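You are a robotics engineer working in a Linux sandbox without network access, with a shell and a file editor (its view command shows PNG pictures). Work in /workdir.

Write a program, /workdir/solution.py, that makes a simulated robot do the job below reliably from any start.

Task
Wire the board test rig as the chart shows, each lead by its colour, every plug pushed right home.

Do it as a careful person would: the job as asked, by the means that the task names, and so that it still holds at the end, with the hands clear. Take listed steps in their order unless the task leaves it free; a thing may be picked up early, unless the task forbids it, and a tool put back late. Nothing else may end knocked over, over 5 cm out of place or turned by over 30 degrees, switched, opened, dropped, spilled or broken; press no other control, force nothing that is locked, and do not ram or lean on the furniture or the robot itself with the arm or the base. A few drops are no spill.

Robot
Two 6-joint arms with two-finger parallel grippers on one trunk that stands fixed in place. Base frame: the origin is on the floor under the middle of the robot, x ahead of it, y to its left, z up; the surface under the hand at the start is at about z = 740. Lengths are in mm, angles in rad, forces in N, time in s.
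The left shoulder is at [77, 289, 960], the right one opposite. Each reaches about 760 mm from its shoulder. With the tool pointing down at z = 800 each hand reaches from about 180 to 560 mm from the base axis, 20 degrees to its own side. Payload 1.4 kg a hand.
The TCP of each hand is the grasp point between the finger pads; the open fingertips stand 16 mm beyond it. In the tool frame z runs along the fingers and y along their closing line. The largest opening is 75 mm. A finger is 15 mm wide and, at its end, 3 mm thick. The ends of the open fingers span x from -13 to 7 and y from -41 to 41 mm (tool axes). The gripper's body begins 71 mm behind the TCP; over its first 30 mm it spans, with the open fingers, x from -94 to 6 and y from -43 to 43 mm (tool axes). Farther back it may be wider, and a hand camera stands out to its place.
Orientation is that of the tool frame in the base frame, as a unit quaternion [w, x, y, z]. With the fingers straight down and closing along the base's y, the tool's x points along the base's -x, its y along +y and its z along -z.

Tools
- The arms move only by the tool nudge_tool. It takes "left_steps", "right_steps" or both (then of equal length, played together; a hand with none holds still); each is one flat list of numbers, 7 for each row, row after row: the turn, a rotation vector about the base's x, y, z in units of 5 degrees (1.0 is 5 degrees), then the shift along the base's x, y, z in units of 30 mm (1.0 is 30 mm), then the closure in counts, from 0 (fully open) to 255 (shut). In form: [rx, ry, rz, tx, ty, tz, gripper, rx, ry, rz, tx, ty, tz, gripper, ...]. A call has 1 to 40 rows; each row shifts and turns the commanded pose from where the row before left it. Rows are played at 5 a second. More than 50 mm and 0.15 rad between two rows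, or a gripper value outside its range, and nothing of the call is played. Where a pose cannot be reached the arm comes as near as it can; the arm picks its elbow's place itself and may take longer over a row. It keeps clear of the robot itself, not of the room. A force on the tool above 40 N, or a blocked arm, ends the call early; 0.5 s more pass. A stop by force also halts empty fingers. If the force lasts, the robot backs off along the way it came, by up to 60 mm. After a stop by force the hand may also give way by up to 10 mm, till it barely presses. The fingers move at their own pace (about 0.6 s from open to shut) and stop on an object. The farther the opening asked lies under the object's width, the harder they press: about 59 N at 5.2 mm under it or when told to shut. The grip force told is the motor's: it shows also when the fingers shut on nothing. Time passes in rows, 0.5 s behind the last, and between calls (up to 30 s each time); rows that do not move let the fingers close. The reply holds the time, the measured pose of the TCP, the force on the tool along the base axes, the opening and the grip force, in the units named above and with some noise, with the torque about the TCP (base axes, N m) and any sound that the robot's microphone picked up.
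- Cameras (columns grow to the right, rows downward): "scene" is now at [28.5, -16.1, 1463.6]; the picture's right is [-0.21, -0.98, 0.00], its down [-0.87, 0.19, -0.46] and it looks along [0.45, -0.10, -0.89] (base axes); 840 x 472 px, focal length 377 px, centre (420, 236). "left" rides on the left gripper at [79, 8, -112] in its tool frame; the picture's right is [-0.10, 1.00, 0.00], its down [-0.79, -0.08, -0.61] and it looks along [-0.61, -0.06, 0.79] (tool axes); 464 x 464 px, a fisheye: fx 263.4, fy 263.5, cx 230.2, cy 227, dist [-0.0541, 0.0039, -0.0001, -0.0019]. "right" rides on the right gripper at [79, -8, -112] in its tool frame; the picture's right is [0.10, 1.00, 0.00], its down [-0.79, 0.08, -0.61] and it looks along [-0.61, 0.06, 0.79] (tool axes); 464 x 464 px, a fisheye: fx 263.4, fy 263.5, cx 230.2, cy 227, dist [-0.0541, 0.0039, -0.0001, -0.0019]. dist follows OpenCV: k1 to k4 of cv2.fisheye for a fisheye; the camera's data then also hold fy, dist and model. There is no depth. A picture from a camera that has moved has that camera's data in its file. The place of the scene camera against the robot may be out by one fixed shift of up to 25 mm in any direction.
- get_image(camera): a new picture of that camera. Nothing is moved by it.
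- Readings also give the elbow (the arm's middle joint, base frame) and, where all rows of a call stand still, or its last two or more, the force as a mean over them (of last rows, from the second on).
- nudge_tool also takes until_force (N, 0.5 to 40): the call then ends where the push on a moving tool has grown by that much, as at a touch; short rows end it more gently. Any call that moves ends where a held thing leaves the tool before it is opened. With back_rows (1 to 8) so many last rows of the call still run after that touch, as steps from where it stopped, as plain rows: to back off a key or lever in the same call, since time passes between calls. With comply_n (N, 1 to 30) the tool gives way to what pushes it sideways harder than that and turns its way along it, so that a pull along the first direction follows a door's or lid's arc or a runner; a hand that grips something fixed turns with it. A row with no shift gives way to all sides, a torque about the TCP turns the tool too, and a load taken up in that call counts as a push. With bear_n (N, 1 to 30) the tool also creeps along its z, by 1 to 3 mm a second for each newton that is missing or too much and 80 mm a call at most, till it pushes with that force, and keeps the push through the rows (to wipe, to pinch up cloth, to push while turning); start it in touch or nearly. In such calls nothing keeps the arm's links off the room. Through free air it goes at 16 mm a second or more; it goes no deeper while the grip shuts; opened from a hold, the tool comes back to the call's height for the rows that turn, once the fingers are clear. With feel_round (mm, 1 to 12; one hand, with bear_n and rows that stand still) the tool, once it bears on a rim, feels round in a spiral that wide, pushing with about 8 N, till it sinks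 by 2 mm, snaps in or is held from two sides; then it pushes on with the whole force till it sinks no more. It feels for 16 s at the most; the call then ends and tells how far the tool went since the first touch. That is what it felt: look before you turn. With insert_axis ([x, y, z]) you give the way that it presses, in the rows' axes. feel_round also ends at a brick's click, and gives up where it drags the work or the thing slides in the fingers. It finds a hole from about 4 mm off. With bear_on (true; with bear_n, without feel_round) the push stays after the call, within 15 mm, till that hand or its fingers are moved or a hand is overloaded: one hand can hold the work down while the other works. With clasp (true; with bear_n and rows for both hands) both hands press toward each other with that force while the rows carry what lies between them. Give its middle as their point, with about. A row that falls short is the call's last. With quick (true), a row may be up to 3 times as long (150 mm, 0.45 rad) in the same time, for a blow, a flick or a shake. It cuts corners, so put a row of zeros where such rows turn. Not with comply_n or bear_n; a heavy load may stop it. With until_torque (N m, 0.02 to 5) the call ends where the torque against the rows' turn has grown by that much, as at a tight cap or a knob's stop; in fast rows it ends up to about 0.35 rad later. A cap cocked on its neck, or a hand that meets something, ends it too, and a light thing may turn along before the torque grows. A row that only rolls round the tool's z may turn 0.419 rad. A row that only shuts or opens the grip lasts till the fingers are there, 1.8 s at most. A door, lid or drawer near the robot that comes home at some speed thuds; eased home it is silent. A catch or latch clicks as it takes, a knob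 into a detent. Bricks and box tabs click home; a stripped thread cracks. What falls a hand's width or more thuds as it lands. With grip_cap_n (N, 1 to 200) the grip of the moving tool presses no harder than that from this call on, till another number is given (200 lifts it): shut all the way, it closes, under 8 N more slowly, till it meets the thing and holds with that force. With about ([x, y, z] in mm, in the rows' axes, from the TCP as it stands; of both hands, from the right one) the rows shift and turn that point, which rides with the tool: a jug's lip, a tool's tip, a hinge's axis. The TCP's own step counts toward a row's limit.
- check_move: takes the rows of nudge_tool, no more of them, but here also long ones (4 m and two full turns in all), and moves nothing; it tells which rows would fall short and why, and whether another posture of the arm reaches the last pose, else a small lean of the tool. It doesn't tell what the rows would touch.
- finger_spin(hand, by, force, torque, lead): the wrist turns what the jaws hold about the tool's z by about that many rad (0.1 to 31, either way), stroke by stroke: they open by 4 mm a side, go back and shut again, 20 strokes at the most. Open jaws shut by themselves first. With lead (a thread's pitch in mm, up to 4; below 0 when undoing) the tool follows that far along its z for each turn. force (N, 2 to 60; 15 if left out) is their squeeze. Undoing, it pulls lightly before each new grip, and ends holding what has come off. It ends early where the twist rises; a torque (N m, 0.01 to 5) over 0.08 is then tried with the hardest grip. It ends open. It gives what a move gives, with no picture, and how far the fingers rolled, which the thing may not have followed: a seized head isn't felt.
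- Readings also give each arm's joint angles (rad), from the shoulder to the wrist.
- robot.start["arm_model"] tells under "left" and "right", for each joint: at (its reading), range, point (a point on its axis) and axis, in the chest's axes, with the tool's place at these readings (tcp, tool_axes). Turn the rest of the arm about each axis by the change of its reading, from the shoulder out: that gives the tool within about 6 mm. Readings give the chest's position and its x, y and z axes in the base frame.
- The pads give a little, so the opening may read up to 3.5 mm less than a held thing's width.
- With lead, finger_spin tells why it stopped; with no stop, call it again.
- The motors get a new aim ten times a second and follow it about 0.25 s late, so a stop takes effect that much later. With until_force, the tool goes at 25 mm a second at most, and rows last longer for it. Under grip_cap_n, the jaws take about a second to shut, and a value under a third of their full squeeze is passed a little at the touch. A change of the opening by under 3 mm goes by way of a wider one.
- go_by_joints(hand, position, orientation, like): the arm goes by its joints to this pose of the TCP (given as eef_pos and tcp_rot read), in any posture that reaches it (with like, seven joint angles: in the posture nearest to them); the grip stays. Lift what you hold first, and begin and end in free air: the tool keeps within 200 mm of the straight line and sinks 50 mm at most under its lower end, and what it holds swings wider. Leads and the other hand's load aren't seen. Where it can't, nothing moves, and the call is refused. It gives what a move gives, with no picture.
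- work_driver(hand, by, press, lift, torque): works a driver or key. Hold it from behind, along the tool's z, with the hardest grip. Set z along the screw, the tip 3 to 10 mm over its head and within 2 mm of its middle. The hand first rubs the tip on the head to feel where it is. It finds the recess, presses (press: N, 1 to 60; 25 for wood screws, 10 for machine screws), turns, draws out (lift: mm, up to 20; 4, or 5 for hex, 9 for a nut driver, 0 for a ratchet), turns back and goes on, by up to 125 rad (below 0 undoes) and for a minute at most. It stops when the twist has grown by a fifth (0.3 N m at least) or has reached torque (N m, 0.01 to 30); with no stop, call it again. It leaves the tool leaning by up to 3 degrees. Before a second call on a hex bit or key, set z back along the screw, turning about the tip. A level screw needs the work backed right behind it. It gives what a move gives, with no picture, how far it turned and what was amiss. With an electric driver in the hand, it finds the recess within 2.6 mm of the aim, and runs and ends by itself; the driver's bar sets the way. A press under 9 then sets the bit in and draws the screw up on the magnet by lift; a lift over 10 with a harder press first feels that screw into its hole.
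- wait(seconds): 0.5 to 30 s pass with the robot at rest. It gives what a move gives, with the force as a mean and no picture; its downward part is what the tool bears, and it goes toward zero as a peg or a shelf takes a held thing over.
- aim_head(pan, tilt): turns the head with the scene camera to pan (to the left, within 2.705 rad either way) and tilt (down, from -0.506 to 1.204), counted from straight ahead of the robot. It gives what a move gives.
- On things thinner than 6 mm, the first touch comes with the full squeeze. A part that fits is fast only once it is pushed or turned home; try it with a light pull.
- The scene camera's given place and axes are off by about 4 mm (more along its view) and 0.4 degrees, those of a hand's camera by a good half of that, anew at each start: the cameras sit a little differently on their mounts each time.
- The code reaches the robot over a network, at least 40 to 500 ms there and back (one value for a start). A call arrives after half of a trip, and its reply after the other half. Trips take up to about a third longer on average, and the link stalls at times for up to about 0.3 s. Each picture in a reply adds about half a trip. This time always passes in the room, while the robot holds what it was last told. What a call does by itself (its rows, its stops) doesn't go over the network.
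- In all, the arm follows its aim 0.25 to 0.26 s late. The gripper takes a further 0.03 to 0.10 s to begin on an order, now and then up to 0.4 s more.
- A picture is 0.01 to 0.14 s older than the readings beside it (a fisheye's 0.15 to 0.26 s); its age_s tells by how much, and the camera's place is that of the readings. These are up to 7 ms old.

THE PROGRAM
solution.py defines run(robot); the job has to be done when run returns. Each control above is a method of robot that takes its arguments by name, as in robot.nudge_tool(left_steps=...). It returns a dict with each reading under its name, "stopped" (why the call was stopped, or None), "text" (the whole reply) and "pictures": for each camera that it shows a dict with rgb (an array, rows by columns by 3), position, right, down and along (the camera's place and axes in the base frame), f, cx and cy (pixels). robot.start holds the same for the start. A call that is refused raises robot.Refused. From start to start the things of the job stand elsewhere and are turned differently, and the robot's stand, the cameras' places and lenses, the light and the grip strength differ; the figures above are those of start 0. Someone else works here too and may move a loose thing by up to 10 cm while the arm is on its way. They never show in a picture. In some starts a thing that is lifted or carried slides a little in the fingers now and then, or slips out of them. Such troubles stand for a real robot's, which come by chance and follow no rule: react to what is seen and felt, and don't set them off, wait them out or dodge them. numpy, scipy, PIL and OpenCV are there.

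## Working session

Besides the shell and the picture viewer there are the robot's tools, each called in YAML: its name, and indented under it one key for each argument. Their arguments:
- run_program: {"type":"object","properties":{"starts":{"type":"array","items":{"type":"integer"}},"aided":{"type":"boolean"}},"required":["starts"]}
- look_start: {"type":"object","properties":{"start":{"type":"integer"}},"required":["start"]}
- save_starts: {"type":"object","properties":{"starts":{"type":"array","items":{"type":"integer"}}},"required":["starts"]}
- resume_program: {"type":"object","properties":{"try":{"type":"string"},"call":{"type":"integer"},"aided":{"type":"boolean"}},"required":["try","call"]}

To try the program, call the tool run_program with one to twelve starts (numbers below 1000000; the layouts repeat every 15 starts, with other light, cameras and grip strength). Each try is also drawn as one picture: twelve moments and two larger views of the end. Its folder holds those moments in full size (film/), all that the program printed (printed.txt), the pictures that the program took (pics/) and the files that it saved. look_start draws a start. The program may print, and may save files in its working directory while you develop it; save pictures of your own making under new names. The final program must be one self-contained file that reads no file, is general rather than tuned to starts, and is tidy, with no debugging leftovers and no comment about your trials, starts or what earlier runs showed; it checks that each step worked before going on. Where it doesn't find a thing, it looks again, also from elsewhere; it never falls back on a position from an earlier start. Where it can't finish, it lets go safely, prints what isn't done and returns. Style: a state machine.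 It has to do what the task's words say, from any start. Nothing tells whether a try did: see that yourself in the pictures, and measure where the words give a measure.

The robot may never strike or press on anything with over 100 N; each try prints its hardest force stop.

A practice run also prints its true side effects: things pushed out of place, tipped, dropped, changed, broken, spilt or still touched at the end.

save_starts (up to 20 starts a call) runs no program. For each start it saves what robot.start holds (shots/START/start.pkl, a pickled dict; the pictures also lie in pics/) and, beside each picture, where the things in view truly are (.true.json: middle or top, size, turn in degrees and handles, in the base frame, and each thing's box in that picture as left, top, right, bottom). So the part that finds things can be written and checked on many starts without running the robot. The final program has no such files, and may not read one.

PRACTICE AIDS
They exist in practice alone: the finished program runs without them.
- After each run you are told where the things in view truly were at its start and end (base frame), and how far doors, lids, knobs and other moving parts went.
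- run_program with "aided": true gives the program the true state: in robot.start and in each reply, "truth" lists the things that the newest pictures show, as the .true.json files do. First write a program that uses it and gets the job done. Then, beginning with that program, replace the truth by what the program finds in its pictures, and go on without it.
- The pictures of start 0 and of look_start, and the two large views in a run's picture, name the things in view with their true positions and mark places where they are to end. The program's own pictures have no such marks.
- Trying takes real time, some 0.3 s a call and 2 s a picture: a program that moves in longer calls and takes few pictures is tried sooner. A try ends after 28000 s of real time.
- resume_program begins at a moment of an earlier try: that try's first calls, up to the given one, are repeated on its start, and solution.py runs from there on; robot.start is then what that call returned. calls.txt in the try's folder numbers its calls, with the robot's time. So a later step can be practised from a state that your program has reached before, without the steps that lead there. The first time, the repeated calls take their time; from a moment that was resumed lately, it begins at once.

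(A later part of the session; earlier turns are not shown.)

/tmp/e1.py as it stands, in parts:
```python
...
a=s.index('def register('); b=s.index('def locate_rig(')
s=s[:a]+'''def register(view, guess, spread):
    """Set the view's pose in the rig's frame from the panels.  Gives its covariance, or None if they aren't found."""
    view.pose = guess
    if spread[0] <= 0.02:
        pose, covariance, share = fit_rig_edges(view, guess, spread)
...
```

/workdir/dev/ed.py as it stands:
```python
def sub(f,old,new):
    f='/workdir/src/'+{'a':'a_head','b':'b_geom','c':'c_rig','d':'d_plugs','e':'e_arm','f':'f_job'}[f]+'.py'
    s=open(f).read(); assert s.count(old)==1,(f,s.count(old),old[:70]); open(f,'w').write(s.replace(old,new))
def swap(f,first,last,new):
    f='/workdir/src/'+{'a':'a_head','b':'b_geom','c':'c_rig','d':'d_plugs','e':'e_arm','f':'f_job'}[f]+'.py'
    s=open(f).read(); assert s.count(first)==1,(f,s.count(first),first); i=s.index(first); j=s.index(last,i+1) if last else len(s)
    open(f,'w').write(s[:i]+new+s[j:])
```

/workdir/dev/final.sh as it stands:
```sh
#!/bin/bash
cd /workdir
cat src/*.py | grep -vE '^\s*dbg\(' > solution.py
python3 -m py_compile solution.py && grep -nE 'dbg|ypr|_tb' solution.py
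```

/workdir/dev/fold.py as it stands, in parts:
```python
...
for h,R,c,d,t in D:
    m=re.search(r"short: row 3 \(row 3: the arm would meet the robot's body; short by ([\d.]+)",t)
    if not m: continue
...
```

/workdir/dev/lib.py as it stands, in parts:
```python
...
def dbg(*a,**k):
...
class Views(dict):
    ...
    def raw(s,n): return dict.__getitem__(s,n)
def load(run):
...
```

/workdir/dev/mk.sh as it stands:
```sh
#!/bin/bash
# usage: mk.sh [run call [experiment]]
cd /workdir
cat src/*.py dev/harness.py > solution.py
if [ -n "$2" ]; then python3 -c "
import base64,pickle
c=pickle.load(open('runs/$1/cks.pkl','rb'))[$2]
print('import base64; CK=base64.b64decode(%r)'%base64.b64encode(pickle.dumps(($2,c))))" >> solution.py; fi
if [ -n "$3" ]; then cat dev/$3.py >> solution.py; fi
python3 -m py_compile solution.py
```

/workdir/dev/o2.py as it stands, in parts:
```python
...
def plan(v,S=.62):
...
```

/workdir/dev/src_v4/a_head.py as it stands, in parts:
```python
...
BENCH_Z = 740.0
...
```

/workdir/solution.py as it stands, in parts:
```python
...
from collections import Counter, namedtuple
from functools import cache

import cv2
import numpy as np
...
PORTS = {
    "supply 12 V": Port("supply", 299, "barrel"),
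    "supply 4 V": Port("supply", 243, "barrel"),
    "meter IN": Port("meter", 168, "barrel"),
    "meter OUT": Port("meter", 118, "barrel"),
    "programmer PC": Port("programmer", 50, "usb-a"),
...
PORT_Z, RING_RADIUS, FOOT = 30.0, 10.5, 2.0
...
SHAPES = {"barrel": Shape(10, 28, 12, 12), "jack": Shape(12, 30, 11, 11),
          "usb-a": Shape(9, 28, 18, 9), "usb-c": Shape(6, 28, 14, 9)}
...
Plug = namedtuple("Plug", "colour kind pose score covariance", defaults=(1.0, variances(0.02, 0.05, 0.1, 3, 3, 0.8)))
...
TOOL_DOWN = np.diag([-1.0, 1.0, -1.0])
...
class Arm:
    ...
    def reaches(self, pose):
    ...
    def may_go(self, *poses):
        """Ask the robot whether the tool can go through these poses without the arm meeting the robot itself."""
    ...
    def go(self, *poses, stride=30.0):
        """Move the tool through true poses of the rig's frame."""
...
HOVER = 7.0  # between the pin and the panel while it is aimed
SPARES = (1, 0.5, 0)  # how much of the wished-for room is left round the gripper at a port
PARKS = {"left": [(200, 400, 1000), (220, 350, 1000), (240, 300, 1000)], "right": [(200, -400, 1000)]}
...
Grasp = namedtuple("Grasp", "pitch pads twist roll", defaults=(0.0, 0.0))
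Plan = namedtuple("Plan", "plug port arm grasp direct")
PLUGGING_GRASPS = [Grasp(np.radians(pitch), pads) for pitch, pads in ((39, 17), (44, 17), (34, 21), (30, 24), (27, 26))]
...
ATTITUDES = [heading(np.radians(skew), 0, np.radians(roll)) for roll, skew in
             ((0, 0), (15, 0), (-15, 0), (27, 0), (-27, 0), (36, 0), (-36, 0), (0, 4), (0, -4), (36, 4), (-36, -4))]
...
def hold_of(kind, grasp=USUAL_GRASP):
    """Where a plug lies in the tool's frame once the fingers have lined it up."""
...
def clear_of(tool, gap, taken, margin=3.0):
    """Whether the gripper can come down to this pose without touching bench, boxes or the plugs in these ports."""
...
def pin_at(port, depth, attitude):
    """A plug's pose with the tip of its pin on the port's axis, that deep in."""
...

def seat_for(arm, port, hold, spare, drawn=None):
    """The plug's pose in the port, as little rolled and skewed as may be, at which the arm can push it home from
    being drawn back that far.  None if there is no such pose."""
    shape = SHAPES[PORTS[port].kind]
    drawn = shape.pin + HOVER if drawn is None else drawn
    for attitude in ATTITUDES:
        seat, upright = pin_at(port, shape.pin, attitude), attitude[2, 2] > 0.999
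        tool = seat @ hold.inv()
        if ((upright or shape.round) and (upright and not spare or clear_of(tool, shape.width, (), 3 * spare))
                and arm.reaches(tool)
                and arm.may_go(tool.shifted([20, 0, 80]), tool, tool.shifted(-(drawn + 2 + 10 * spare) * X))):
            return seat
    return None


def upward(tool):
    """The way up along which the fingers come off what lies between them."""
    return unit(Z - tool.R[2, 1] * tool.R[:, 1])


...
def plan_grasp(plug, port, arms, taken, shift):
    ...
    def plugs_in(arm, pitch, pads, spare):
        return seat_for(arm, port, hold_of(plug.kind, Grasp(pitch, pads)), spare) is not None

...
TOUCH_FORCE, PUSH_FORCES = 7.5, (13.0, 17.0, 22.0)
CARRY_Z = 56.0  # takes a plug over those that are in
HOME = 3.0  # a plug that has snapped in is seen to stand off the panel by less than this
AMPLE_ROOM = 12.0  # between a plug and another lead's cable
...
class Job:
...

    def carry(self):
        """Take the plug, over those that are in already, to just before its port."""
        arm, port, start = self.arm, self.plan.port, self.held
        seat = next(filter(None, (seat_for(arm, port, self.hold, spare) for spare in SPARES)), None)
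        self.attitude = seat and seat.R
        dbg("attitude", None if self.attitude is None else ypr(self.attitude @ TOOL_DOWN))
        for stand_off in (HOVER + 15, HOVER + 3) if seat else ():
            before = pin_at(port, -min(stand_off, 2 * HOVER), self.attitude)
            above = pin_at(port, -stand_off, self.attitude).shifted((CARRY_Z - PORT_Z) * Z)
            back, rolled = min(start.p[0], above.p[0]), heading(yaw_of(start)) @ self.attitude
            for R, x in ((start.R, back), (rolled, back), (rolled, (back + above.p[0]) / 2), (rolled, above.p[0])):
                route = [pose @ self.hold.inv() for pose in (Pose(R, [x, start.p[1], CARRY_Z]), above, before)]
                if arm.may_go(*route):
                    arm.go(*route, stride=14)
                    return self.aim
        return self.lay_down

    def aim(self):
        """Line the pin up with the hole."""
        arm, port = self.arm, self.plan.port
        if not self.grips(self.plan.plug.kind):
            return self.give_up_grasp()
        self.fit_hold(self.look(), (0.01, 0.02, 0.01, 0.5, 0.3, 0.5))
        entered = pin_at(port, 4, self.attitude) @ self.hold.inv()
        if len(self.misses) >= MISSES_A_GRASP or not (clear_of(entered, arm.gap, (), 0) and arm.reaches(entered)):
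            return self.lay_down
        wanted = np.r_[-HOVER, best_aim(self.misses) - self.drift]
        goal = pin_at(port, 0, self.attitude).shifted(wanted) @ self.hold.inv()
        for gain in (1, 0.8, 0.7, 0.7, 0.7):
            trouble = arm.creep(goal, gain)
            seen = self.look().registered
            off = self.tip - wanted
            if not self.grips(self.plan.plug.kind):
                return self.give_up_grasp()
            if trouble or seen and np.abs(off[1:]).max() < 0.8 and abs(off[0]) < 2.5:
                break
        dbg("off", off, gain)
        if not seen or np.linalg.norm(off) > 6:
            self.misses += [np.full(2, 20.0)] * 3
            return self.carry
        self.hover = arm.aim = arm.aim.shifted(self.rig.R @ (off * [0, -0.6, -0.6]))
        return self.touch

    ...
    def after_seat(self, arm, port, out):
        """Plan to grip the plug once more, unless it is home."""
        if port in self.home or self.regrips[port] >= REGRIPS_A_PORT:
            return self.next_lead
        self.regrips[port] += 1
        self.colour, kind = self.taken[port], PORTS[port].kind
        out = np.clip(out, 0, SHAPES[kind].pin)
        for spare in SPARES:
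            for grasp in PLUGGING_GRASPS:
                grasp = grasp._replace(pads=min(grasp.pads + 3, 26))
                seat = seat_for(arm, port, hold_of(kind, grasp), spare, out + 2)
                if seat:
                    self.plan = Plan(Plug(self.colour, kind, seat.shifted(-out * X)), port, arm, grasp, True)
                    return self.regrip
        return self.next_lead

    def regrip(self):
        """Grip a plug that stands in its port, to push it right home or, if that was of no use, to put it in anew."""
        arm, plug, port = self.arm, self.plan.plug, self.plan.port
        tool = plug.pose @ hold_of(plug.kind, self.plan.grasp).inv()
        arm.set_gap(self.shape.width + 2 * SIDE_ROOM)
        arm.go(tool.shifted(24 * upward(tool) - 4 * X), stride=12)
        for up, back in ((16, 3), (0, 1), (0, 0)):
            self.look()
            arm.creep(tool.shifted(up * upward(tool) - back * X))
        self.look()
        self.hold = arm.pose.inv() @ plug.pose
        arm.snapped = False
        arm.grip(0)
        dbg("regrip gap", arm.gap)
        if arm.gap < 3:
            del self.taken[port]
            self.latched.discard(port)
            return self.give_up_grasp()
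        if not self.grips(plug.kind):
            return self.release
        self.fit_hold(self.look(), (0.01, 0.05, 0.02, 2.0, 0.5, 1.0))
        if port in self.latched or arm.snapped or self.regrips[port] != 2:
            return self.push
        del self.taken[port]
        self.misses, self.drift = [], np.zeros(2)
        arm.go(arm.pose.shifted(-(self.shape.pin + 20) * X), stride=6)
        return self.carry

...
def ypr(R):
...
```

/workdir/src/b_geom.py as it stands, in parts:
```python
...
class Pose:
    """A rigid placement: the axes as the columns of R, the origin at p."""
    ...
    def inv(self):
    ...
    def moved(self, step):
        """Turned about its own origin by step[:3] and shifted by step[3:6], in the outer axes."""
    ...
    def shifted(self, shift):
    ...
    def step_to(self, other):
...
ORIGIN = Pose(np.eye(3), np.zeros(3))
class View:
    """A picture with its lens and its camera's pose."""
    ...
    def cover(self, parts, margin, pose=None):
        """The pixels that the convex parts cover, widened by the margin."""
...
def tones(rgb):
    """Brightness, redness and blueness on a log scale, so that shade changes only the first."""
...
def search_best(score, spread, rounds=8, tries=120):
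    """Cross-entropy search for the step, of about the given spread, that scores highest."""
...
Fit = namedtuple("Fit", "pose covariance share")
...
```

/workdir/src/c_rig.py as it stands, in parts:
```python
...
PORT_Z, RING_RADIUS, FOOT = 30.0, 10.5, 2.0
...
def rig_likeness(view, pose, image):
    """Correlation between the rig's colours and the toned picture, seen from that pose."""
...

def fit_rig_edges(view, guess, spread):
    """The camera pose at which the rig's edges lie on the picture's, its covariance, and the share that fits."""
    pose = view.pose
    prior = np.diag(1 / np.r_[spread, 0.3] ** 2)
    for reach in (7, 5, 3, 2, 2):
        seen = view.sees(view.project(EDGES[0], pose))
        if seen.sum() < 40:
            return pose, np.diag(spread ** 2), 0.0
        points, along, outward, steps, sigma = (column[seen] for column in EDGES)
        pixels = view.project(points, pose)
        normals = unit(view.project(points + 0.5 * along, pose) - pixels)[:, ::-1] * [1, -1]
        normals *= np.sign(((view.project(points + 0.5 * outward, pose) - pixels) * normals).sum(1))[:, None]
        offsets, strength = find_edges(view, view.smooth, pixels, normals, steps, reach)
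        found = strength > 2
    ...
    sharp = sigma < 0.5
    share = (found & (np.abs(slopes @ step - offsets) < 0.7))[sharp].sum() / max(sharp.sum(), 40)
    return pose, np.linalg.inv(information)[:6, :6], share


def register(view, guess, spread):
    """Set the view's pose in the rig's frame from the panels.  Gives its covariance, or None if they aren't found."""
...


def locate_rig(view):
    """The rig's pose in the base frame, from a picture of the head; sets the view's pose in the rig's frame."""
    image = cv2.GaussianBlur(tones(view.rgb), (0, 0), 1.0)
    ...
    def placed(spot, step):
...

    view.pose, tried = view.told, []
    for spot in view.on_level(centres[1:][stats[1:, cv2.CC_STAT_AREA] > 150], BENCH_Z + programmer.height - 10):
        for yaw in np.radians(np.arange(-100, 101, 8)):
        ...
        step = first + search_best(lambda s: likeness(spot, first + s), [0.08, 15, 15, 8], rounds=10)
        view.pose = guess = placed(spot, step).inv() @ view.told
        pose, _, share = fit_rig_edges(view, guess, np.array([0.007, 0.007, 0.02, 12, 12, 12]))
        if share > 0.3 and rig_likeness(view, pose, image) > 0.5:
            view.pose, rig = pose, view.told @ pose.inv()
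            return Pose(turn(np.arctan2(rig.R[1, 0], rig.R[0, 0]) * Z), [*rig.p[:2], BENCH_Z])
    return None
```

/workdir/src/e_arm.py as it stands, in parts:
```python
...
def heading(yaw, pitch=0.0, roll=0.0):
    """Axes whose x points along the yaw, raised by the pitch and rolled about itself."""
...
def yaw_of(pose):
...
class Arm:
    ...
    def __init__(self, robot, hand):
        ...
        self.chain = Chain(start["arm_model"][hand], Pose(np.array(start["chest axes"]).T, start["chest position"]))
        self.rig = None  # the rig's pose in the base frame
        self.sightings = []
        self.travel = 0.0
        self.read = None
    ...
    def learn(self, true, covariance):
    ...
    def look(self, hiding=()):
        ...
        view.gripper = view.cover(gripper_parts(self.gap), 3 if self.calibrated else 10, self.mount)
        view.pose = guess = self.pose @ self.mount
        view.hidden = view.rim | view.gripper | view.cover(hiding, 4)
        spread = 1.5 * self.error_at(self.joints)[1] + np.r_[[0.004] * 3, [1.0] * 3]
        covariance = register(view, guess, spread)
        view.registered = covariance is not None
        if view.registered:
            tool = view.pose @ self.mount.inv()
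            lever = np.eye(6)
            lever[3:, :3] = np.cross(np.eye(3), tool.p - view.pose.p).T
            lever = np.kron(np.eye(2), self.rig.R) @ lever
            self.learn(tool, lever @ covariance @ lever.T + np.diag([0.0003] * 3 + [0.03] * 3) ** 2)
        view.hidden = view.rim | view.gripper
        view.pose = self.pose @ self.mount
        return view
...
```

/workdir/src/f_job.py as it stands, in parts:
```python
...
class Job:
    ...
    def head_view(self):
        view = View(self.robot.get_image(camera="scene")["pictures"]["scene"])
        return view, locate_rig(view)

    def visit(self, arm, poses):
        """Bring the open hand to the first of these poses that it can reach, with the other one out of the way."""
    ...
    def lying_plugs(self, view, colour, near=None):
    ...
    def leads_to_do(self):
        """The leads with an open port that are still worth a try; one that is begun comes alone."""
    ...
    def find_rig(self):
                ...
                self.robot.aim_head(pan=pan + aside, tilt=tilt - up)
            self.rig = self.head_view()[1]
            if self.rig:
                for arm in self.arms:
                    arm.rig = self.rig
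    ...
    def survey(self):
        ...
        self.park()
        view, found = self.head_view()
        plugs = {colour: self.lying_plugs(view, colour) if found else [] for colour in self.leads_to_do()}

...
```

View /workdir/v/a.png

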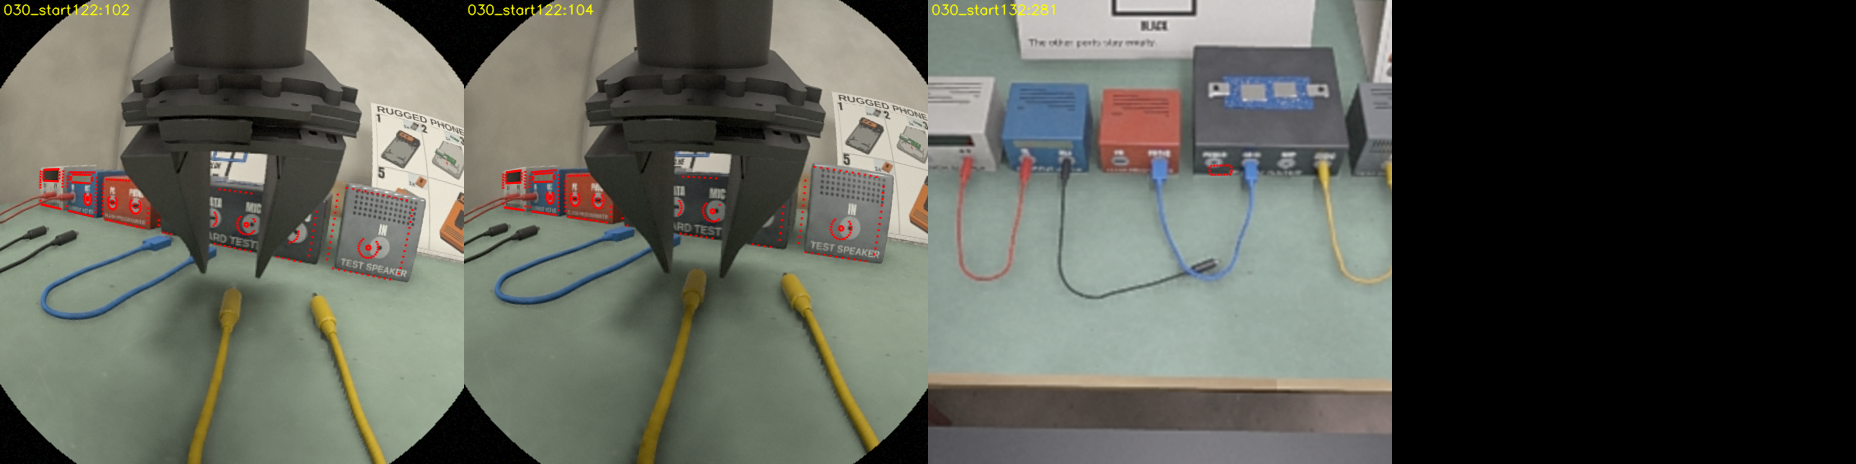

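```bash
cd /workdir/dev; cat > e_tmp.py <<'E'
from ed import *
swap('c','def register(','def locate_rig(','''def rig_fits(view, guess, spread):
    """Fits of the camera's pose to the panels, from the guess itself and then from ever wider searches round it."""
    if spread[0] <= 0.02:
        yield fit_rig_edges(view, guess, guess, spread)
    image = cv2.GaussianBlur(tones(view.rgb), (0, 0), 1.5)
    for least in ([0.025] * 3 + [4] * 3, [0.04] * 3 + [10] * 3):
        spread = np.maximum(spread, least)
        likeliest = guess.moved(search_best(lambda step: rig_likeness(view, guess.moved(step), image), spread))
        for shift in (0 * Z, Z, Y, -Y):  # the labels above the rings, or one side of a ring, can mislead the fit
            fit = fit_rig_edges(view, likeliest.shifted(RING_RADIUS * shift), guess, spread)
            if rig_likeness(view, fit.pose, image) > 0.3:
                yield fit


def register(view, guess, spread):
    """The camera's pose in the rig's frame, fitted to the panels; None if they aren't found."""
    best = Fit(guess, None, 0.0)
    for fit in rig_fits(view, guess, spread):
        dbg("reg", max(fit.share, best.share), view=view, quiet=True)
        if fit.share > best.share + 0.1 or best.share <= 0.5 < fit.share:
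            best = fit
        if best.share > 0.85:
            break
    return best if best.share > 0.5 else None


''')
sub('c','''def fit_rig_edges(view, guess, spread):
    """The camera pose at which the rig's edges lie on the picture's, its covariance, and the share that fits."""
    pose = view.pose
''','''def fit_rig_edges(view, pose, guess, spread):
    """From this camera pose, find the one at which the rig's edges lie on the picture's; the spread is the guess's."""
''')
sub('c','''            return pose, np.diag(spread ** 2), 0.0''','''            return Fit(pose, np.diag(spread ** 2), 0.0)''')
sub('c','''    return pose, np.linalg.inv(information)[:6, :6], share''','''    return Fit(pose, np.linalg.inv(information)[:6, :6], share)''')
swap('c','''        view.pose = guess = placed''',None,'''        guess = placed(spot, step).inv() @ view.told
        fit = register(view, guess, np.array([0.007, 0.007, 0.02, 12, 12, 12]))
        if fit and rig_likeness(view, fit.pose, image) > 0.5:
            return fit.pose
    return None
''')
sub('c','''    """The rig's pose in the base frame, from a picture of the head; sets the view's pose in the rig's frame."""''','''    """The head camera's pose in the rig's frame, from one of its pictures; None if that doesn't show the rig."""''')
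sub('c','''    view.pose, tried = view.told, []
''','''    tried = []
''')
sub('e','''        covariance = register(view, guess, spread)
        view.registered = covariance is not None
        if view.registered:
            tool = view.pose @ self.mount.inv()
            lever = np.eye(6)
            lever[3:, :3] = np.cross(np.eye(3), tool.p - view.pose.p).T
            lever = np.kron(np.eye(2), self.rig.R) @ lever
            self.learn(tool, lever @ covariance @ lever.T''','''        fit = register(view, view.pose, spread)
        view.registered = fit is not None
        if fit:
            tool = fit.pose @ self.mount.inv()
            lever = np.eye(6)
            lever[3:, :3] = np.cross(np.eye(3), tool.p - fit.pose.p).T
            lever = np.kron(np.eye(2), self.rig.R) @ lever
            self.learn(tool, lever @ fit.covariance @ lever.T''')
sub('e','view.pose = guess = self.pose @ self.mount','view.pose = self.pose @ self.mount')
E
python3 e_tmp.py; cat > y6.py <<'E'
from lib import *
import os
def show(v,g,sp):
    t=time.process_time(); fits=[f'{f.share:.2f}' for f in rig_fits(v,g,sp)]; t=time.process_time()-t; f=register(v,g,sp)
    return ' '.join(fits)+f' {t:.1f}s -> '+(str(g.step_to(f.pose)[3:].round(1)) if f else 'None')
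for run,ns in (('030_start122',(98,102,104)),('030_start127',(209,211,215,591,593)),('027_start7',(212,375,484))):
    V,L=load(run)
    for n in ns:
        v=V[n]; v.hidden=v.hidden|v.cover(v.d['hiding'],4); print(run[-3:],n,show(v,v.pose,np.array([.012]*3+[3]*3)))
for run in sorted(os.listdir('/workdir/runs')):
    if run[:3] in('027','028','030'):
        V,L=load(run); n=min(n for n in V if 'tool' not in V.raw(n) and V.raw(n)['lens'][2] is None); v=V[n]; old=v.pose; v.pose=v.told
        import lib; sh=[]; lib.dbg=lambda *a,**k: sh.append(round(float(a[1]),2))
        p=locate_rig(v); print(run[-3:],sh[0],sh[-1],None if p is None else np.abs((v.told@p.inv()).p-(v.told@old.inv()).p).max().round(1),end=' | ')
E
python3 y6.py
```

```text
122 98 0.63 0.74 0.73 0.13 0.74 0.90 0.90 0.91 0.30 0.4s -> [-2.1 23.5  4.4]
122 102 1.00 1.00 0.72 1.00 0.72 1.00 0.60 1.00 0.62 0.5s -> [11.2  6.5 -3.2]
122 104 1.00 1.00 0.76 1.00 0.74 1.00 0.43 1.00 0.64 0.5s -> [ 9.5  4.1 -1.8]
127 209 0.75 0.4s -> [ 0.   0.3 -0.4]
127 211 0.47 0.4s -> None
127 215 0.70 0.4s -> [ 0.2  0.2 -0.1]
127 591 0.68 0.57 0.29 0.57 0.12 0.57 0.33 0.17 0.12 0.4s -> [-0.1 -0.9 -0.2]
127 593 0.65 0.62 0.29 0.07 0.16 0.60 0.29 0.10 0.15 0.6s -> [ 0.2 -0.1 -0.1]
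rt7 212 0.25 0.41 1.00 0.37 0.33 0.39 1.00 0.36 0.32 0.7s -> [ 7.3 -3.9  8.9]
rt7 375 0.40 0.42 0.39 0.38 0.10 0.42 0.44 0.38 0.14 0.7s -> None
rt7 484 0.42 0.27 0.08 0.19 0.5s -> None
t16 0.96 0.96 0.0 | t17 0.87 0.87 0.0 | t18 0.94 0.94 0.0 | t19 0.96 0.96 0.0 | t22 0.82 0.82 0.0 | t26 0.86 0.86 0.0 | t30 0.89 0.89 0.0 | rt7 0.88 0.88 0.0 | 107 0.81 0.82 0.0 | 110 0.94 0.94 0.0 | 111 0.87 0.87 0.0 | 113 0.91 0.91 0.0 | 114 0.94 0.94 0.0 | 115 0.94 0.94 0.0 | 117 0.97 0.97 0.0 | 118 0.97 0.97 0.0 | 120 0.89 0.89 0.0 | 121 0.97 0.97 0.0 | 122 0.97 0.97 0.0 | 123 0.88 0.88 0.0 | 124 0.93 0.93 0.0 | 127 0.85 0.85 0.0 | 130 0.86 0.86 0.0 | 131 0.93 0.93 0.0 | 132 0.9 0.9 0.0 | 142 0.9 0.9 0.0 | 146 0.95 0.95 0.0 | 147 0.95 0.95 0.0 | 
```

```bash
cd /workdir/dev; cat > e_tmp.py <<'E'
from ed import *
sub('f','''        view = View(self.robot.get_image(camera="scene")["pictures"]["scene"])
        return view, locate_rig(view)
''','''        view = View(self.robot.get_image(camera="scene")["pictures"]["scene"])
        view.pose = self.head_to_rig @ view.told
        return view
''')
sub('f','''        self.rig = None
        self.taken''','''        self.rig = None  # the rig's pose in the base frame
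        self.head_to_rig = ORIGIN  # takes the head camera's told pose to its true one in the rig's frame
        self.taken''')
sub('f','''            self.rig = self.head_view()[1]
            if self.rig:
''','''            view = self.head_view()
            head = locate_rig(view)
            if head:
                self.head_to_rig = head @ view.told.inv()
                rig = self.head_to_rig.inv()
                self.rig = Pose(heading(yaw_of(rig)), [*rig.p[:2], BENCH_Z])
''')
sub('f','''        view, found = self.head_view()
        plugs = {colour: self.lying_plugs(view, colour) if found else [] for colour in self.leads_to_do()}''','''        view = self.head_view()
        plugs = {colour: self.lying_plugs(view, colour) for colour in self.leads_to_do()}''')
E
python3 e_tmp.py; cd ..; awk '$1<=146' runs/030_start127/dbg.txt | grep "plugs red\|plan\|NOGO\|state \(carry\|aim\|lay\|sight\)\|attit\|hold" | sed -E 's/left hand would fall short: //; s/the arm would meet//; s/ and [0-9.]+ rad.*//; s/NOGO left//' | awk '{$2="";print}' | cut -c1-105 | sed -n '1,3p;50,68p;84,130p' | awk 'NR<24||NR%2==0'
```

```text
5  plugs red [barrel [-29. 194.] 12 0.64] [barrel [-16. 141.] 14 0.61]
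6  [-54. 243. 41.32] row 2, 3 (row 2: the robot's body; short by 45.0 mm
7  [-54. 240.07 40.94] row 2, 3 (row 2: the robot's body; short by 4.0 mm
61  [-58. 243. 41.7] row 2, 3 (row 2: the robot's body; short by 33.0 mm
62  [-58. 239.97 41.3 ] row 2, 3 (row 2: the robot's body; short by 14.0 mm
63  [-58. 246.03 41.3 ] row 2, 3 (row 2: the robot's body; short by 46.0 mm
64  [-58. 237.69 40.42] row 3 (row 3: the robot's body; short by 20.0 mm
65  [-58. 248.31 40.42] row 2, 3 (row 2: the robot's body; short by 58.0 mm
66  [-58. 236.12 39.46] row 3 (row 3: the robot's body; short by 11.0 mm
67  [-57.9 240.28 41.7 ] row 2, 3 (row 2: the robot's body; short by 29.0 mm
68  [-57.9 245.72 41.7 ] row 2, 3 (row 2: the robot's body; short by 37.0 mm
69  [-54. 243. 40.82] row 2, 3 (row 2: the robot's body; short by 60.0 mm
70  [-54. 240.2 40.46] row 2, 3 (row 2: the robot's body; short by 50.0 mm
71  [-54. 245.8 40.46] row 2, 3 (row 2: the robot's body; short by 71.0 mm
72  [-54. 238.09 39.64] row 2, 3 (row 2: the robot's body; short by 22.0 mm
73  [-54. 247.91 39.64] row 2, 3 (row 2: the robot's body; short by 80.0 mm
74  [-54. 236.64 38.76] row 3 (row 3: the robot's body; short by 30.0 mm
75  [-54. 249.36 38.76] row 1, 2, 3 (row 1: the robot's body; short by 6.0 mm
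76  [-53.91 240.56 40.82] row 2, 3 (row 2: the robot's body; short by 55.0 mm
77  [-53.91 245.44 40.82] row 2, 3 (row 2: the robot's body; short by 63.0 mm
78  [-53.47 234.21 38.76] row 3 (row 3: the robot's body; short by 17.0 mm
79  [-53.47 251.79 38.76] row 1, 2, 3 (row 1: the robot's body; short by 6.0 mm
95  [-49. 237.86 40.09] row 3 (row 3: the robot's body; short by 22.0 mm
96  [-49. 248.14 40.09] row 2, 3 (row 2: the robot's body; short by 69.0 mm
98  [-49. 249.66 39.16] row 2, 3 (row 2: the robot's body; short by 76.0 mm
100  [-48.91 245.44 41.32] row 2, 3 (row 2: the robot's body; short by 49.0 mm
110  hold [ 0. -0.28 -0.37 -0.33 -0.12 -0.03] 0.62 wide [-1.01 -0.38 0.14] 0.64
113  state carry
115  [-52.41 239.84 42.08] row 2, 3 (row 2: the robot's body; short by 17.0 mm
117  [-52.41 237.4 41.16] row 3 (row 3: the robot's body; short by 21.0 mm
119  [-52.41 235.72 40.15] row 3 (row 3: the robot's body; short by 13.0 mm
121  [-52.33 245.41 42.49] row 2, 3 (row 2: the robot's body; short by 45.0 mm
123  [-47.41 239.84 42.08] row 2, 3 (row 2: the robot's body; short by 17.0 mm
125  [-47.41 237.4 41.16] row 3 (row 3: the robot's body; short by 16.0 mm
127  [-47.41 235.72 40.15] row 3 (row 3: the robot's body; short by 8.0 mm
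129  [-47.34 240.75 42.49] row 2, 3 (row 2: the robot's body; short by 34.0 mm
131  [-42.41 243.08 42.49] row 2, 3 (row 2: the robot's body; short by 44.0 mm
133  [-42.41 246.31 42.04] row 1, 2, 3 (row 1: the robot's body; short by 58.0 mm
135  [-42.41 248.74 41.09] row 1, 2, 3 (row 1: the robot's body; short by 70.0 mm
137  [-47.41 235.72 40.15] row 2, 3 (row 2: the robot's body; short by 25.0 mm
139  [-47.41 235.72 40.15] row 2, 3 (row 2: the robot's body; short by 10.0 mm
141  [-43.41 235.72 40.15] row 2, 3 (row 2: the robot's body; short by 5.0 mm
143  [-43.41 235.72 40.15] row 3 (row 3: the robot's body; short by 25.0 mm
144  state lay_down
146  [-71.41 213.08 18.49] row 2, 3, 4 (row 2: the robot's body; short by 18.0 mm
```

```bash
cd /workdir/dev; cat > e_tmp.py <<'E'
from ed import *
swap('f','def seat_for(','def upward(','''def seats_for(arm, port, hold, spares, drawn=None):
    """The plug's poses in the port, the least rolled and skewed first, at which the arm can push it home from being
    drawn back that far."""
    shape = SHAPES[PORTS[port].kind]
    drawn = shape.pin + HOVER if drawn is None else drawn
    for spare, attitude in product(spares, ATTITUDES):
        seat, upright = pin_at(port, shape.pin, attitude), attitude[2, 2] > 0.999
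        tool = seat @ hold.inv()
        if ((upright or shape.round) and (upright and not spare or clear_of(tool, shape.width, (), 3 * spare))
                and arm.reaches(tool)
                and arm.may_go(tool.shifted([20, 0, 80]), tool, tool.shifted(-(drawn + 2 + 10 * spare) * X))):
            yield seat


def routes(start, port, attitude):
    """Ways for a held plug, over those that are in already, to just before its port; the roomiest first."""
    rolled = heading(yaw_of(start)) @ attitude
    for stand_off in (HOVER + 15, HOVER + 3, HOVER):
        before = pin_at(port, -min(stand_off, 2 * HOVER), attitude)
        above = pin_at(port, -stand_off, attitude).shifted((CARRY_Z - PORT_Z) * Z)
        back = min(start.p[0], above.p[0])
        for R, x in ((start.R, back), (rolled, back), (rolled, (back + above.p[0]) / 2), (rolled, above.p[0])):
            yield Pose(R, [x, start.p[1], CARRY_Z]), above, before


''')
sub('f','''        return seat_for(arm, port, hold_of(plug.kind, Grasp(pitch, pads)), spare) is not None''','''        return any(seats_for(arm, port, hold_of(plug.kind, Grasp(pitch, pads)), [spare]))''')
swap('f','    def carry(self):','    def aim(self):','''    def carry(self):
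        """Take the plug to just before its port."""
        arm, port = self.arm, self.plan.port
        for seat in islice(seats_for(arm, port, self.hold, SPARES), 4):
            for route in routes(self.held, port, seat.R):
                poses = [pose @ self.hold.inv() for pose in route]
                if arm.may_go(*poses):
                    self.attitude = seat.R
                    dbg("attitude", ypr(self.attitude @ TOOL_DOWN))
                    arm.go(*poses, stride=14)
                    return self.aim
        return self.lay_down

''')
swap('f','''        for spare in SPARES:
            for grasp in PLUGGING_GRASPS:''','''    def regrip(''','''        for spare, grasp in product(SPARES, PLUGGING_GRASPS):
            grasp = grasp._replace(pads=min(grasp.pads + 3, 26))
            for seat in seats_for(arm, port, hold_of(kind, grasp), [spare], out + 2):
                self.plan = Plan(Plug(self.colour, kind, seat.shifted(-out * X)), port, arm, grasp, True)
                return self.regrip
        return self.next_lead

''')
sub('a','''from functools import cache
''','''from functools import cache
from itertools import islice, product
''')
sub('f','''CARRY_Z = 56.0  # takes a plug over those that are in
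''','')
sub('f','''SPARES = (''','''CARRY_Z = 56.0  # takes a plug over those that are in
SPARES = (''')
E
python3 e_tmp.py; ./final.sh; awk 'length>120{print FILENAME":"FNR": "length}' ../solution.py; ./mk.sh; cp -r ../src src_v5
```

```text
(no output)
```

run_program:
  starts: [157,172,153,162,155,158,159,164]
  aided: false

```text
start 157: the program ran to its end; ended at 404 s after 441 calls; force stops 1, the hardest at 40 N; side effects: none; picture: runs/031_start157/film.png
truly, at the start (base frame, mm): red lead middle [275.0, 345.0, 743.0]; red plug middle [297.0, 436.0, 746.0], turned -31.0 degrees; red plug middle [345.0, 407.0, 746.0], turned -31.0 degrees; black lead middle [290.0, 204.0, 743.0]; black plug middle [328.0, 290.0, 746.0], turned -41.0 degrees; black plug middle [370.0, 253.0, 746.0], turned -41.0 degrees; blue lead middle [429.0, 136.0, 742.0]; blue plug middle [450.0, 227.0, 744.0], turned -30.0 degrees; blue plug middle [498.0, 198.0, 744.0], turned -30.0 degrees; yellow lead middle [599.0, 30.0, 743.0]; yellow plug middle [623.0, 122.0, 745.0], turned -32.0 degrees; yellow plug middle [670.0, 93.0, 745.0], turned -32.0 degrees; wiring chart middle [691.0, 510.0, 873.0], turned -39.0 degrees
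truly, at the end (base frame, mm): red lead middle [249.0, 405.0, 759.0]; red plug middle [283.0, 494.0, 770.0], turned -42.0 degrees; red plug middle [337.0, 442.0, 770.0], turned -44.0 degrees; black lead middle [385.0, 288.0, 761.0]; black plug middle [372.0, 407.0, 770.0], turned -46.0 degrees; black plug middle [504.0, 275.0, 770.0], turned -45.0 degrees; blue lead middle [435.0, 223.0, 757.0]; blue plug middle [455.0, 324.0, 770.0], turned -45.0 degrees; blue plug middle [535.0, 241.0, 770.0], turned -45.0 degrees; yellow lead middle [571.0, 85.0, 757.0]; yellow plug middle [603.0, 179.0, 770.0], turned -45.0 degrees; yellow plug middle [663.0, 118.0, 770.0], turned -44.0 degrees
All leads are plugged in and home.

start 172: the program ran to its end; ended at 493 s after 494 calls; force stops 0; side effects: none; picture: runs/031_start172/film.png
truly, at the start (base frame, mm): red lead middle [275.0, 345.0, 743.0]; red plug middle [297.0, 436.0, 746.0], turned -31.0 degrees; red plug middle [345.0, 407.0, 746.0], turned -31.0 degrees; black lead middle [290.0, 204.0, 743.0]; black plug middle [328.0, 290.0, 746.0], turned -41.0 degrees; black plug middle [370.0, 253.0, 746.0], turned -41.0 degrees; blue lead middle [429.0, 136.0, 742.0]; blue plug middle [450.0, 227.0, 744.0], turned -30.0 degrees; blue plug middle [498.0, 198.0, 744.0], turned -30.0 degrees; yellow lead middle [599.0, 30.0, 743.0]; yellow plug middle [623.0, 122.0, 745.0], turned -32.0 degrees; yellow plug middle [670.0, 93.0, 745.0], turned -32.0 degrees; wiring chart middle [691.0, 510.0, 873.0], turned -39.0 degrees; orange back cover middle [754.0, -95.0, 768.0], turned -45.0 degrees; burnt port board middle [817.0, -230.0, 756.0], turned -45.0 degrees; board rest middle [817.0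, -230.0, 746.0], turned -45.0 degrees
truly, at the end (base frame, mm): red lead middle [247.0, 406.0, 759.0]; red plug middle [283.0, 494.0, 770.0], turned -44.0 degrees; red plug middle [336.0, 442.0, 770.0], turned -46.0 degrees; black lead middle [385.0, 288.0, 762.0]; black plug middle [372.0, 407.0, 771.0], turned -45.0 degrees; black plug middle [504.0, 275.0, 770.0], turned -46.0 degrees; blue lead middle [435.0, 223.0, 756.0]; blue plug middle [455.0, 324.0, 770.0], turned -45.0 degrees; blue plug middle [535.0, 241.0, 770.0], turned -45.0 degrees; yellow lead middle [570.0, 85.0, 758.0]; yellow plug middle [603.0, 179.0, 770.0], turned -45.0 degrees; yellow plug middle [663.0, 119.0, 770.0], turned -45.0 degrees
All leads are plugged in and home.

start 153: the program ran to its end; ended at 972 s after 640 calls; force stops 0; side effects: none; picture: runs/031_start153/film.png
truly, at the start (base frame, mm): red lead middle [289.0, 172.0, 743.0]; red plug middle [382.0, 205.0, 746.0], turned -82.0 degrees; red plug middle [373.0, 148.0, 746.0], turned -88.0 degrees; black lead middle [317.0, 117.0, 744.0]; black plug middle [403.0, 84.0, 746.0], turned -127.0 degrees; black plug middle [374.0, 43.0, 746.0], turned -127.0 degrees; blue lead middle [285.0, -135.0, 742.0]; blue plug middle [359.0, -90.0, 744.0], turned -81.0 degrees; blue plug middle [382.0, -139.0, 744.0], turned -81.0 degrees; yellow lead middle [271.0, -183.0, 745.0]; yellow plug middle [363.0, -199.0, 746.0], turned -115.0 degrees; yellow plug middle [346.0, -241.0, 745.0], turned -113.0 degrees; orange back cover middle [366.0, -500.0, 768.0], turned -90.0 degrees; rugged phone middle [385.0, -500.0, 759.0], turned -90.0 degrees
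truly, at the end (base frame, mm): red lead middle [404.0, 169.0, 760.0]; red plug middle [451.0, 249.0, 770.0], turned -87.0 degrees; red plug middle [450.0, 175.0, 770.0], turned -92.0 degrees; black lead middle [402.0, 45.0, 764.0]; black plug middle [449.0, 124.0, 771.0], turned -84.0 degrees; black plug middle [451.0, -61.0, 770.0], turned -93.0 degrees; blue lead middle [365.0, -50.0, 756.0]; blue plug middle [450.0, 7.0, 770.0], turned -90.0 degrees; blue plug middle [449.0, -108.0, 770.0], turned -90.0 degrees; yellow lead middle [364.0, -242.0, 758.0]; yellow plug middle [453.0, -200.0, 770.0], turned -90.0 degrees; yellow plug middle [453.0, -285.0, 770.0], turned -90.0 degrees; orange back cover middle [366.0, -500.0, 768.0], turned -90.0 degrees; rugged phone middle [385.0, -500.0, 759.0], turned -90.0 degrees; burnt port board middle [315.0, -640.0, 756.0], turned -90.0 degrees; board rest middle [315.0, -640.0, 746.0], turned -90.0 degrees
All leads are plugged in and home.

start 162: the program ran to its end; ended at 607 s after 491 calls; force stops 1, the hardest at 40 N; side effects: none; picture: runs/031_start162/film.png
truly, at the start (base frame, mm): red lead middle [342.0, 159.0, 743.0]; red plug middle [435.0, 173.0, 746.0], turned -99.0 degrees; red plug middle [426.0, 118.0, 746.0], turned -99.0 degrees; black lead middle [275.0, 36.0, 743.0]; black plug middle [363.0, 69.0, 746.0], turned -87.0 degrees; black plug middle [365.0, 12.0, 746.0], turned -88.0 degrees; blue lead middle [380.0, 47.0, 742.0]; blue plug middle [472.0, 64.0, 744.0], turned -98.0 degrees; blue plug middle [463.0, 8.0, 744.0], turned -98.0 degrees; yellow lead middle [366.0, -133.0, 743.0]; yellow plug middle [459.0, -114.0, 745.0], turned -95.0 degrees; yellow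 plug middle [454.0, -169.0, 745.0], turned -95.0 degrees; orange back cover middle [416.0, -500.0, 768.0], turned -90.0 degrees; rugged phone middle [435.0, -500.0, 759.0], turned -90.0 degrees
truly, at the end (base frame, mm): red lead middle [413.0, 213.0, 758.0]; red plug middle [501.0, 250.0, 770.0], turned -90.0 degrees; red plug middle [501.0, 175.0, 770.0], turned -90.0 degrees; black lead middle [427.0, 31.0, 758.0]; black plug middle [501.0, 124.0, 770.0], turned -88.0 degrees; black plug middle [501.0, -63.0, 770.0], turned -89.0 degrees; blue lead middle [415.0, -50.0, 758.0]; blue plug middle [500.0, 6.0, 770.0], turned -89.0 degrees; blue plug middle [499.0, -108.0, 770.0], turned -91.0 degrees; yellow lead middle [414.0, -242.0, 757.0]; yellow plug middle [503.0, -200.0, 770.0], turned -90.0 degrees; yellow plug middle [503.0, -285.0, 770.0], turned -90.0 degrees; orange back cover middle [416.0, -500.0, 768.0], turned -90.0 degrees; rugged phone middle [435.0, -500.0, 759.0], turned -90.0 degrees; burnt port board middle [365.0, -640.0, 756.0], turned -90.0 degrees; board rest middle [365.0, -640.0, 746.0], turned -90.0 degrees
All leads are plugged in and home.

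start 155: the program ran to its end; ended at 371 s after 336 calls; force stops 0; side effects: none; picture: runs/031_start155/film.png
truly, at the start (base frame, mm): red lead middle [307.0, 138.0, 743.0]; red plug middle [399.0, 155.0, 746.0], turned -97.0 degrees; red plug middle [392.0, 100.0, 746.0], turned -97.0 degrees; black lead middle [310.0, 36.0, 743.0]; black plug middle [403.0, 41.0, 746.0], turned -104.0 degrees; black plug middle [389.0, -14.0, 746.0], turned -104.0 degrees; blue lead middle [315.0, -69.0, 742.0]; blue plug middle [405.0, -92.0, 744.0], turned -122.0 degrees; blue plug middle [375.0, -139.0, 744.0], turned -122.0 degrees; yellow lead middle [360.0, -222.0, 743.0]; yellow plug middle [450.0, -189.0, 745.0], turned -87.0 degrees; yellow plug middle [453.0, -245.0, 745.0], turned -87.0 degrees; orange back cover middle [416.0, -550.0, 768.0], turned -90.0 degrees; rugged phone middle [435.0, -550.0, 759.0], turned -90.0 degrees
truly, at the end (base frame, mm): red lead middle [413.0, 163.0, 759.0]; red plug middle [501.0, 200.0, 770.0], turned -90.0 degrees; red plug middle [501.0, 125.0, 771.0], turned -91.0 degrees; black lead middle [425.0, -19.0, 762.0]; black plug middle [501.0, 75.0, 770.0], turned -90.0 degrees; black plug middle [500.0, -112.0, 770.0], turned -91.0 degrees; blue lead middle [415.0, -100.0, 757.0]; blue plug middle [500.0, -43.0, 770.0], turned -90.0 degrees; blue plug middle [499.0, -158.0, 770.0], turned -91.0 degrees; yellow lead middle [413.0, -292.0, 757.0]; yellow plug middle [503.0, -250.0, 770.0], turned -90.0 degrees; yellow plug middle [501.0, -335.0, 770.0], turned -91.0 degrees; orange back cover middle [416.0, -550.0, 768.0], turned -90.0 degrees; rugged phone middle [435.0, -550.0, 759.0],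 turned -90.0 degrees; burnt port board middle [365.0, -690.0, 756.0], turned -90.0 degrees; board rest middle [365.0, -690.0, 746.0], turned -90.0 degrees
All leads are plugged in and home.

start 158: the program ran to its end; ended at 447 s after 598 calls; force stops 0; side effects: none; picture: runs/031_start158/film.png
truly, at the start (base frame, mm): red lead middle [259.0, 142.0, 743.0]; red plug middle [335.0, 198.0, 746.0], turned -71.0 degrees; red plug middle [352.0, 145.0, 746.0], turned -71.0 degrees; black lead middle [223.0, 27.0, 743.0]; black plug middle [310.0, 56.0, 746.0], turned -90.0 degrees; black plug middle [315.0, -7.0, 746.0], turned -95.0 degrees; blue lead middle [335.0, -18.0, 742.0]; blue plug middle [422.0, 15.0, 744.0], turned -88.0 degrees; blue plug middle [425.0, -41.0, 744.0], turned -87.0 degrees; yellow lead middle [305.0, -229.0, 743.0]; yellow plug middle [392.0, -190.0, 745.0], turned -83.0 degrees; yellow plug middle [399.0, -246.0, 745.0], turned -83.0 degrees; orange back cover middle [366.0, -500.0, 768.0], turned -90.0 degrees; rugged phone middle [385.0, -500.0, 759.0], turned -90.0 degrees
truly, at the end (base frame, mm): red lead middle [363.0, 212.0, 758.0]; red plug middle [451.0, 250.0, 770.0], turned -90.0 degrees; red plug middle [451.0, 175.0, 770.0], turned -90.0 degrees; black lead middle [375.0, 30.0, 762.0]; black plug middle [451.0, 124.0, 770.0], turned -89.0 degrees; black plug middle [450.0, -62.0, 770.0], turned -91.0 degrees; blue lead middle [365.0, -50.0, 757.0]; blue plug middle [450.0, 7.0, 770.0], turned -89.0 degrees; blue plug middle [449.0, -108.0, 770.0], turned -90.0 degrees; yellow lead middle [363.0, -242.0, 759.0]; yellow plug middle [453.0, -200.0, 770.0], turned -90.0 degrees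; yellow plug middle [453.0, -285.0, 770.0], turned -90.0 degrees; orange back cover middle [366.0, -500.0, 768.0], turned -90.0 degrees; rugged phone middle [385.0, -500.0, 759.0], turned -90.0 degrees; burnt port board middle [315.0, -640.0, 756.0], turned -90.0 degrees; board rest middle [315.0, -640.0, 746.0], turned -90.0 degrees
All leads are plugged in and home.

start 159: the program ran to its end; ended at 433 s after 354 calls; force stops 0; side effects: none; picture: runs/031_start159/film.png
truly, at the start (base frame, mm): red lead middle [388.0, 78.0, 743.0]; red plug middle [449.0, 142.0, 746.0], turned -53.0 degrees; red plug middle [483.0, 97.0, 746.0], turned -53.0 degrees; black lead middle [288.0, 22.0, 743.0]; black plug middle [381.0, 32.0, 746.0], turned -101.0 degrees; black plug middle [371.0, -23.0, 746.0], turned -100.0 degrees; blue lead middle [363.0, -129.0, 742.0]; blue plug middle [439.0, -75.0, 744.0], turned -72.0 degrees; blue plug middle [455.0, -128.0, 744.0], turned -72.0 degrees; yellow lead middle [310.0, -269.0, 743.0]; yellow plug middle [402.0, -242.0, 745.0], turned -91.0 degrees; yellow plug middle [401.0, -298.0, 745.0], turned -91.0 degrees; orange back cover middle [416.0, -550.0, 768.0], turned -90.0 degrees; rugged phone middle [435.0, -550.0, 759.0], turned -90.0 degrees
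truly, at the end (base frame, mm): red lead middle [414.0, 174.0, 759.0]; red plug middle [501.0, 200.0, 770.0], turned -90.0 degrees; red plug middle [501.0, 125.0, 770.0], turned -90.0 degrees; black lead middle [425.0, -20.0, 762.0]; black plug middle [501.0, 74.0, 770.0], turned -89.0 degrees; black plug middle [500.0, -112.0, 770.0], turned -90.0 degrees; blue lead middle [415.0, -101.0, 757.0]; blue plug middle [500.0, -44.0, 770.0], turned -89.0 degrees; blue plug middle [499.0, -158.0, 770.0], turned -90.0 degrees; yellow lead middle [414.0, -293.0, 757.0]; yellow plug middle [503.0, -250.0, 770.0], turned -90.0 degrees; yellow plug middle [503.0, -335.0, 770.0], turned -90.0 degrees; orange back cover middle [416.0, -550.0, 768.0], turned -90.0 degrees; rugged phone middle [435.0, -550.0, 759.0], turned -90.0 degrees; burnt port board middle [365.0, -690.0, 756.0], turned -90.0 degrees; board rest middle [365.0, -690.0, 746.0], turned -90.0 degrees
All leads are plugged in and home.

start 164: the program ran to its end; ended at 469 s after 340 calls; force stops 0; side effects: none; picture: runs/031_start164/film.png
truly, at the start (base frame, mm): red lead middle [371.0, 209.0, 743.0]; red plug middle [464.0, 220.0, 746.0], turned -101.0 degrees; red plug middle [454.0, 165.0, 746.0], turned -101.0 degrees; black lead middle [291.0, 11.0, 743.0]; black plug middle [364.0, 70.0, 746.0], turned -68.0 degrees; black plug middle [385.0, 18.0, 746.0], turned -68.0 degrees; blue lead middle [369.0, -184.0, 742.0]; blue plug middle [438.0, -122.0, 744.0], turned -68.0 degrees; blue plug middle [462.0, -174.0, 744.0], turned -65.0 degrees; yellow lead middle [311.0, -208.0, 745.0]; yellow plug middle [405.0, -185.0, 746.0], turned -90.0 degrees; yellow plug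 middle [399.0, -237.0, 745.0], turned -89.0 degrees; orange back cover middle [416.0, -500.0, 768.0], turned -90.0 degrees; rugged phone middle [435.0, -500.0, 759.0], turned -90.0 degrees
truly, at the end (base frame, mm): red lead middle [413.0, 213.0, 759.0]; red plug middle [501.0, 250.0, 770.0], turned -90.0 degrees; red plug middle [501.0, 175.0, 770.0], turned -91.0 degrees; black lead middle [425.0, 31.0, 763.0]; black plug middle [501.0, 125.0, 771.0], turned -90.0 degrees; black plug middle [500.0, -62.0, 771.0], turned -90.0 degrees; blue lead middle [415.0, -50.0, 757.0]; blue plug middle [501.0, 7.0, 770.0], turned -90.0 degrees; blue plug middle [499.0, -108.0, 770.0], turned -90.0 degrees; yellow lead middle [414.0, -243.0, 757.0]; yellow plug middle [503.0, -200.0, 770.0], turned -90.0 degrees; yellow plug middle [503.0, -285.0, 770.0], turned -90.0 degrees; orange back cover middle [416.0, -500.0, 768.0], turned -90.0 degrees; rugged phone middle [435.0, -500.0, 759.0], turned -90.0 degrees; burnt port board middle [365.0, -640.0, 756.0], turned -90.0 degrees; board rest middle [365.0, -640.0, 746.0], turned -90.0 degrees
All leads are plugged in and home.
```

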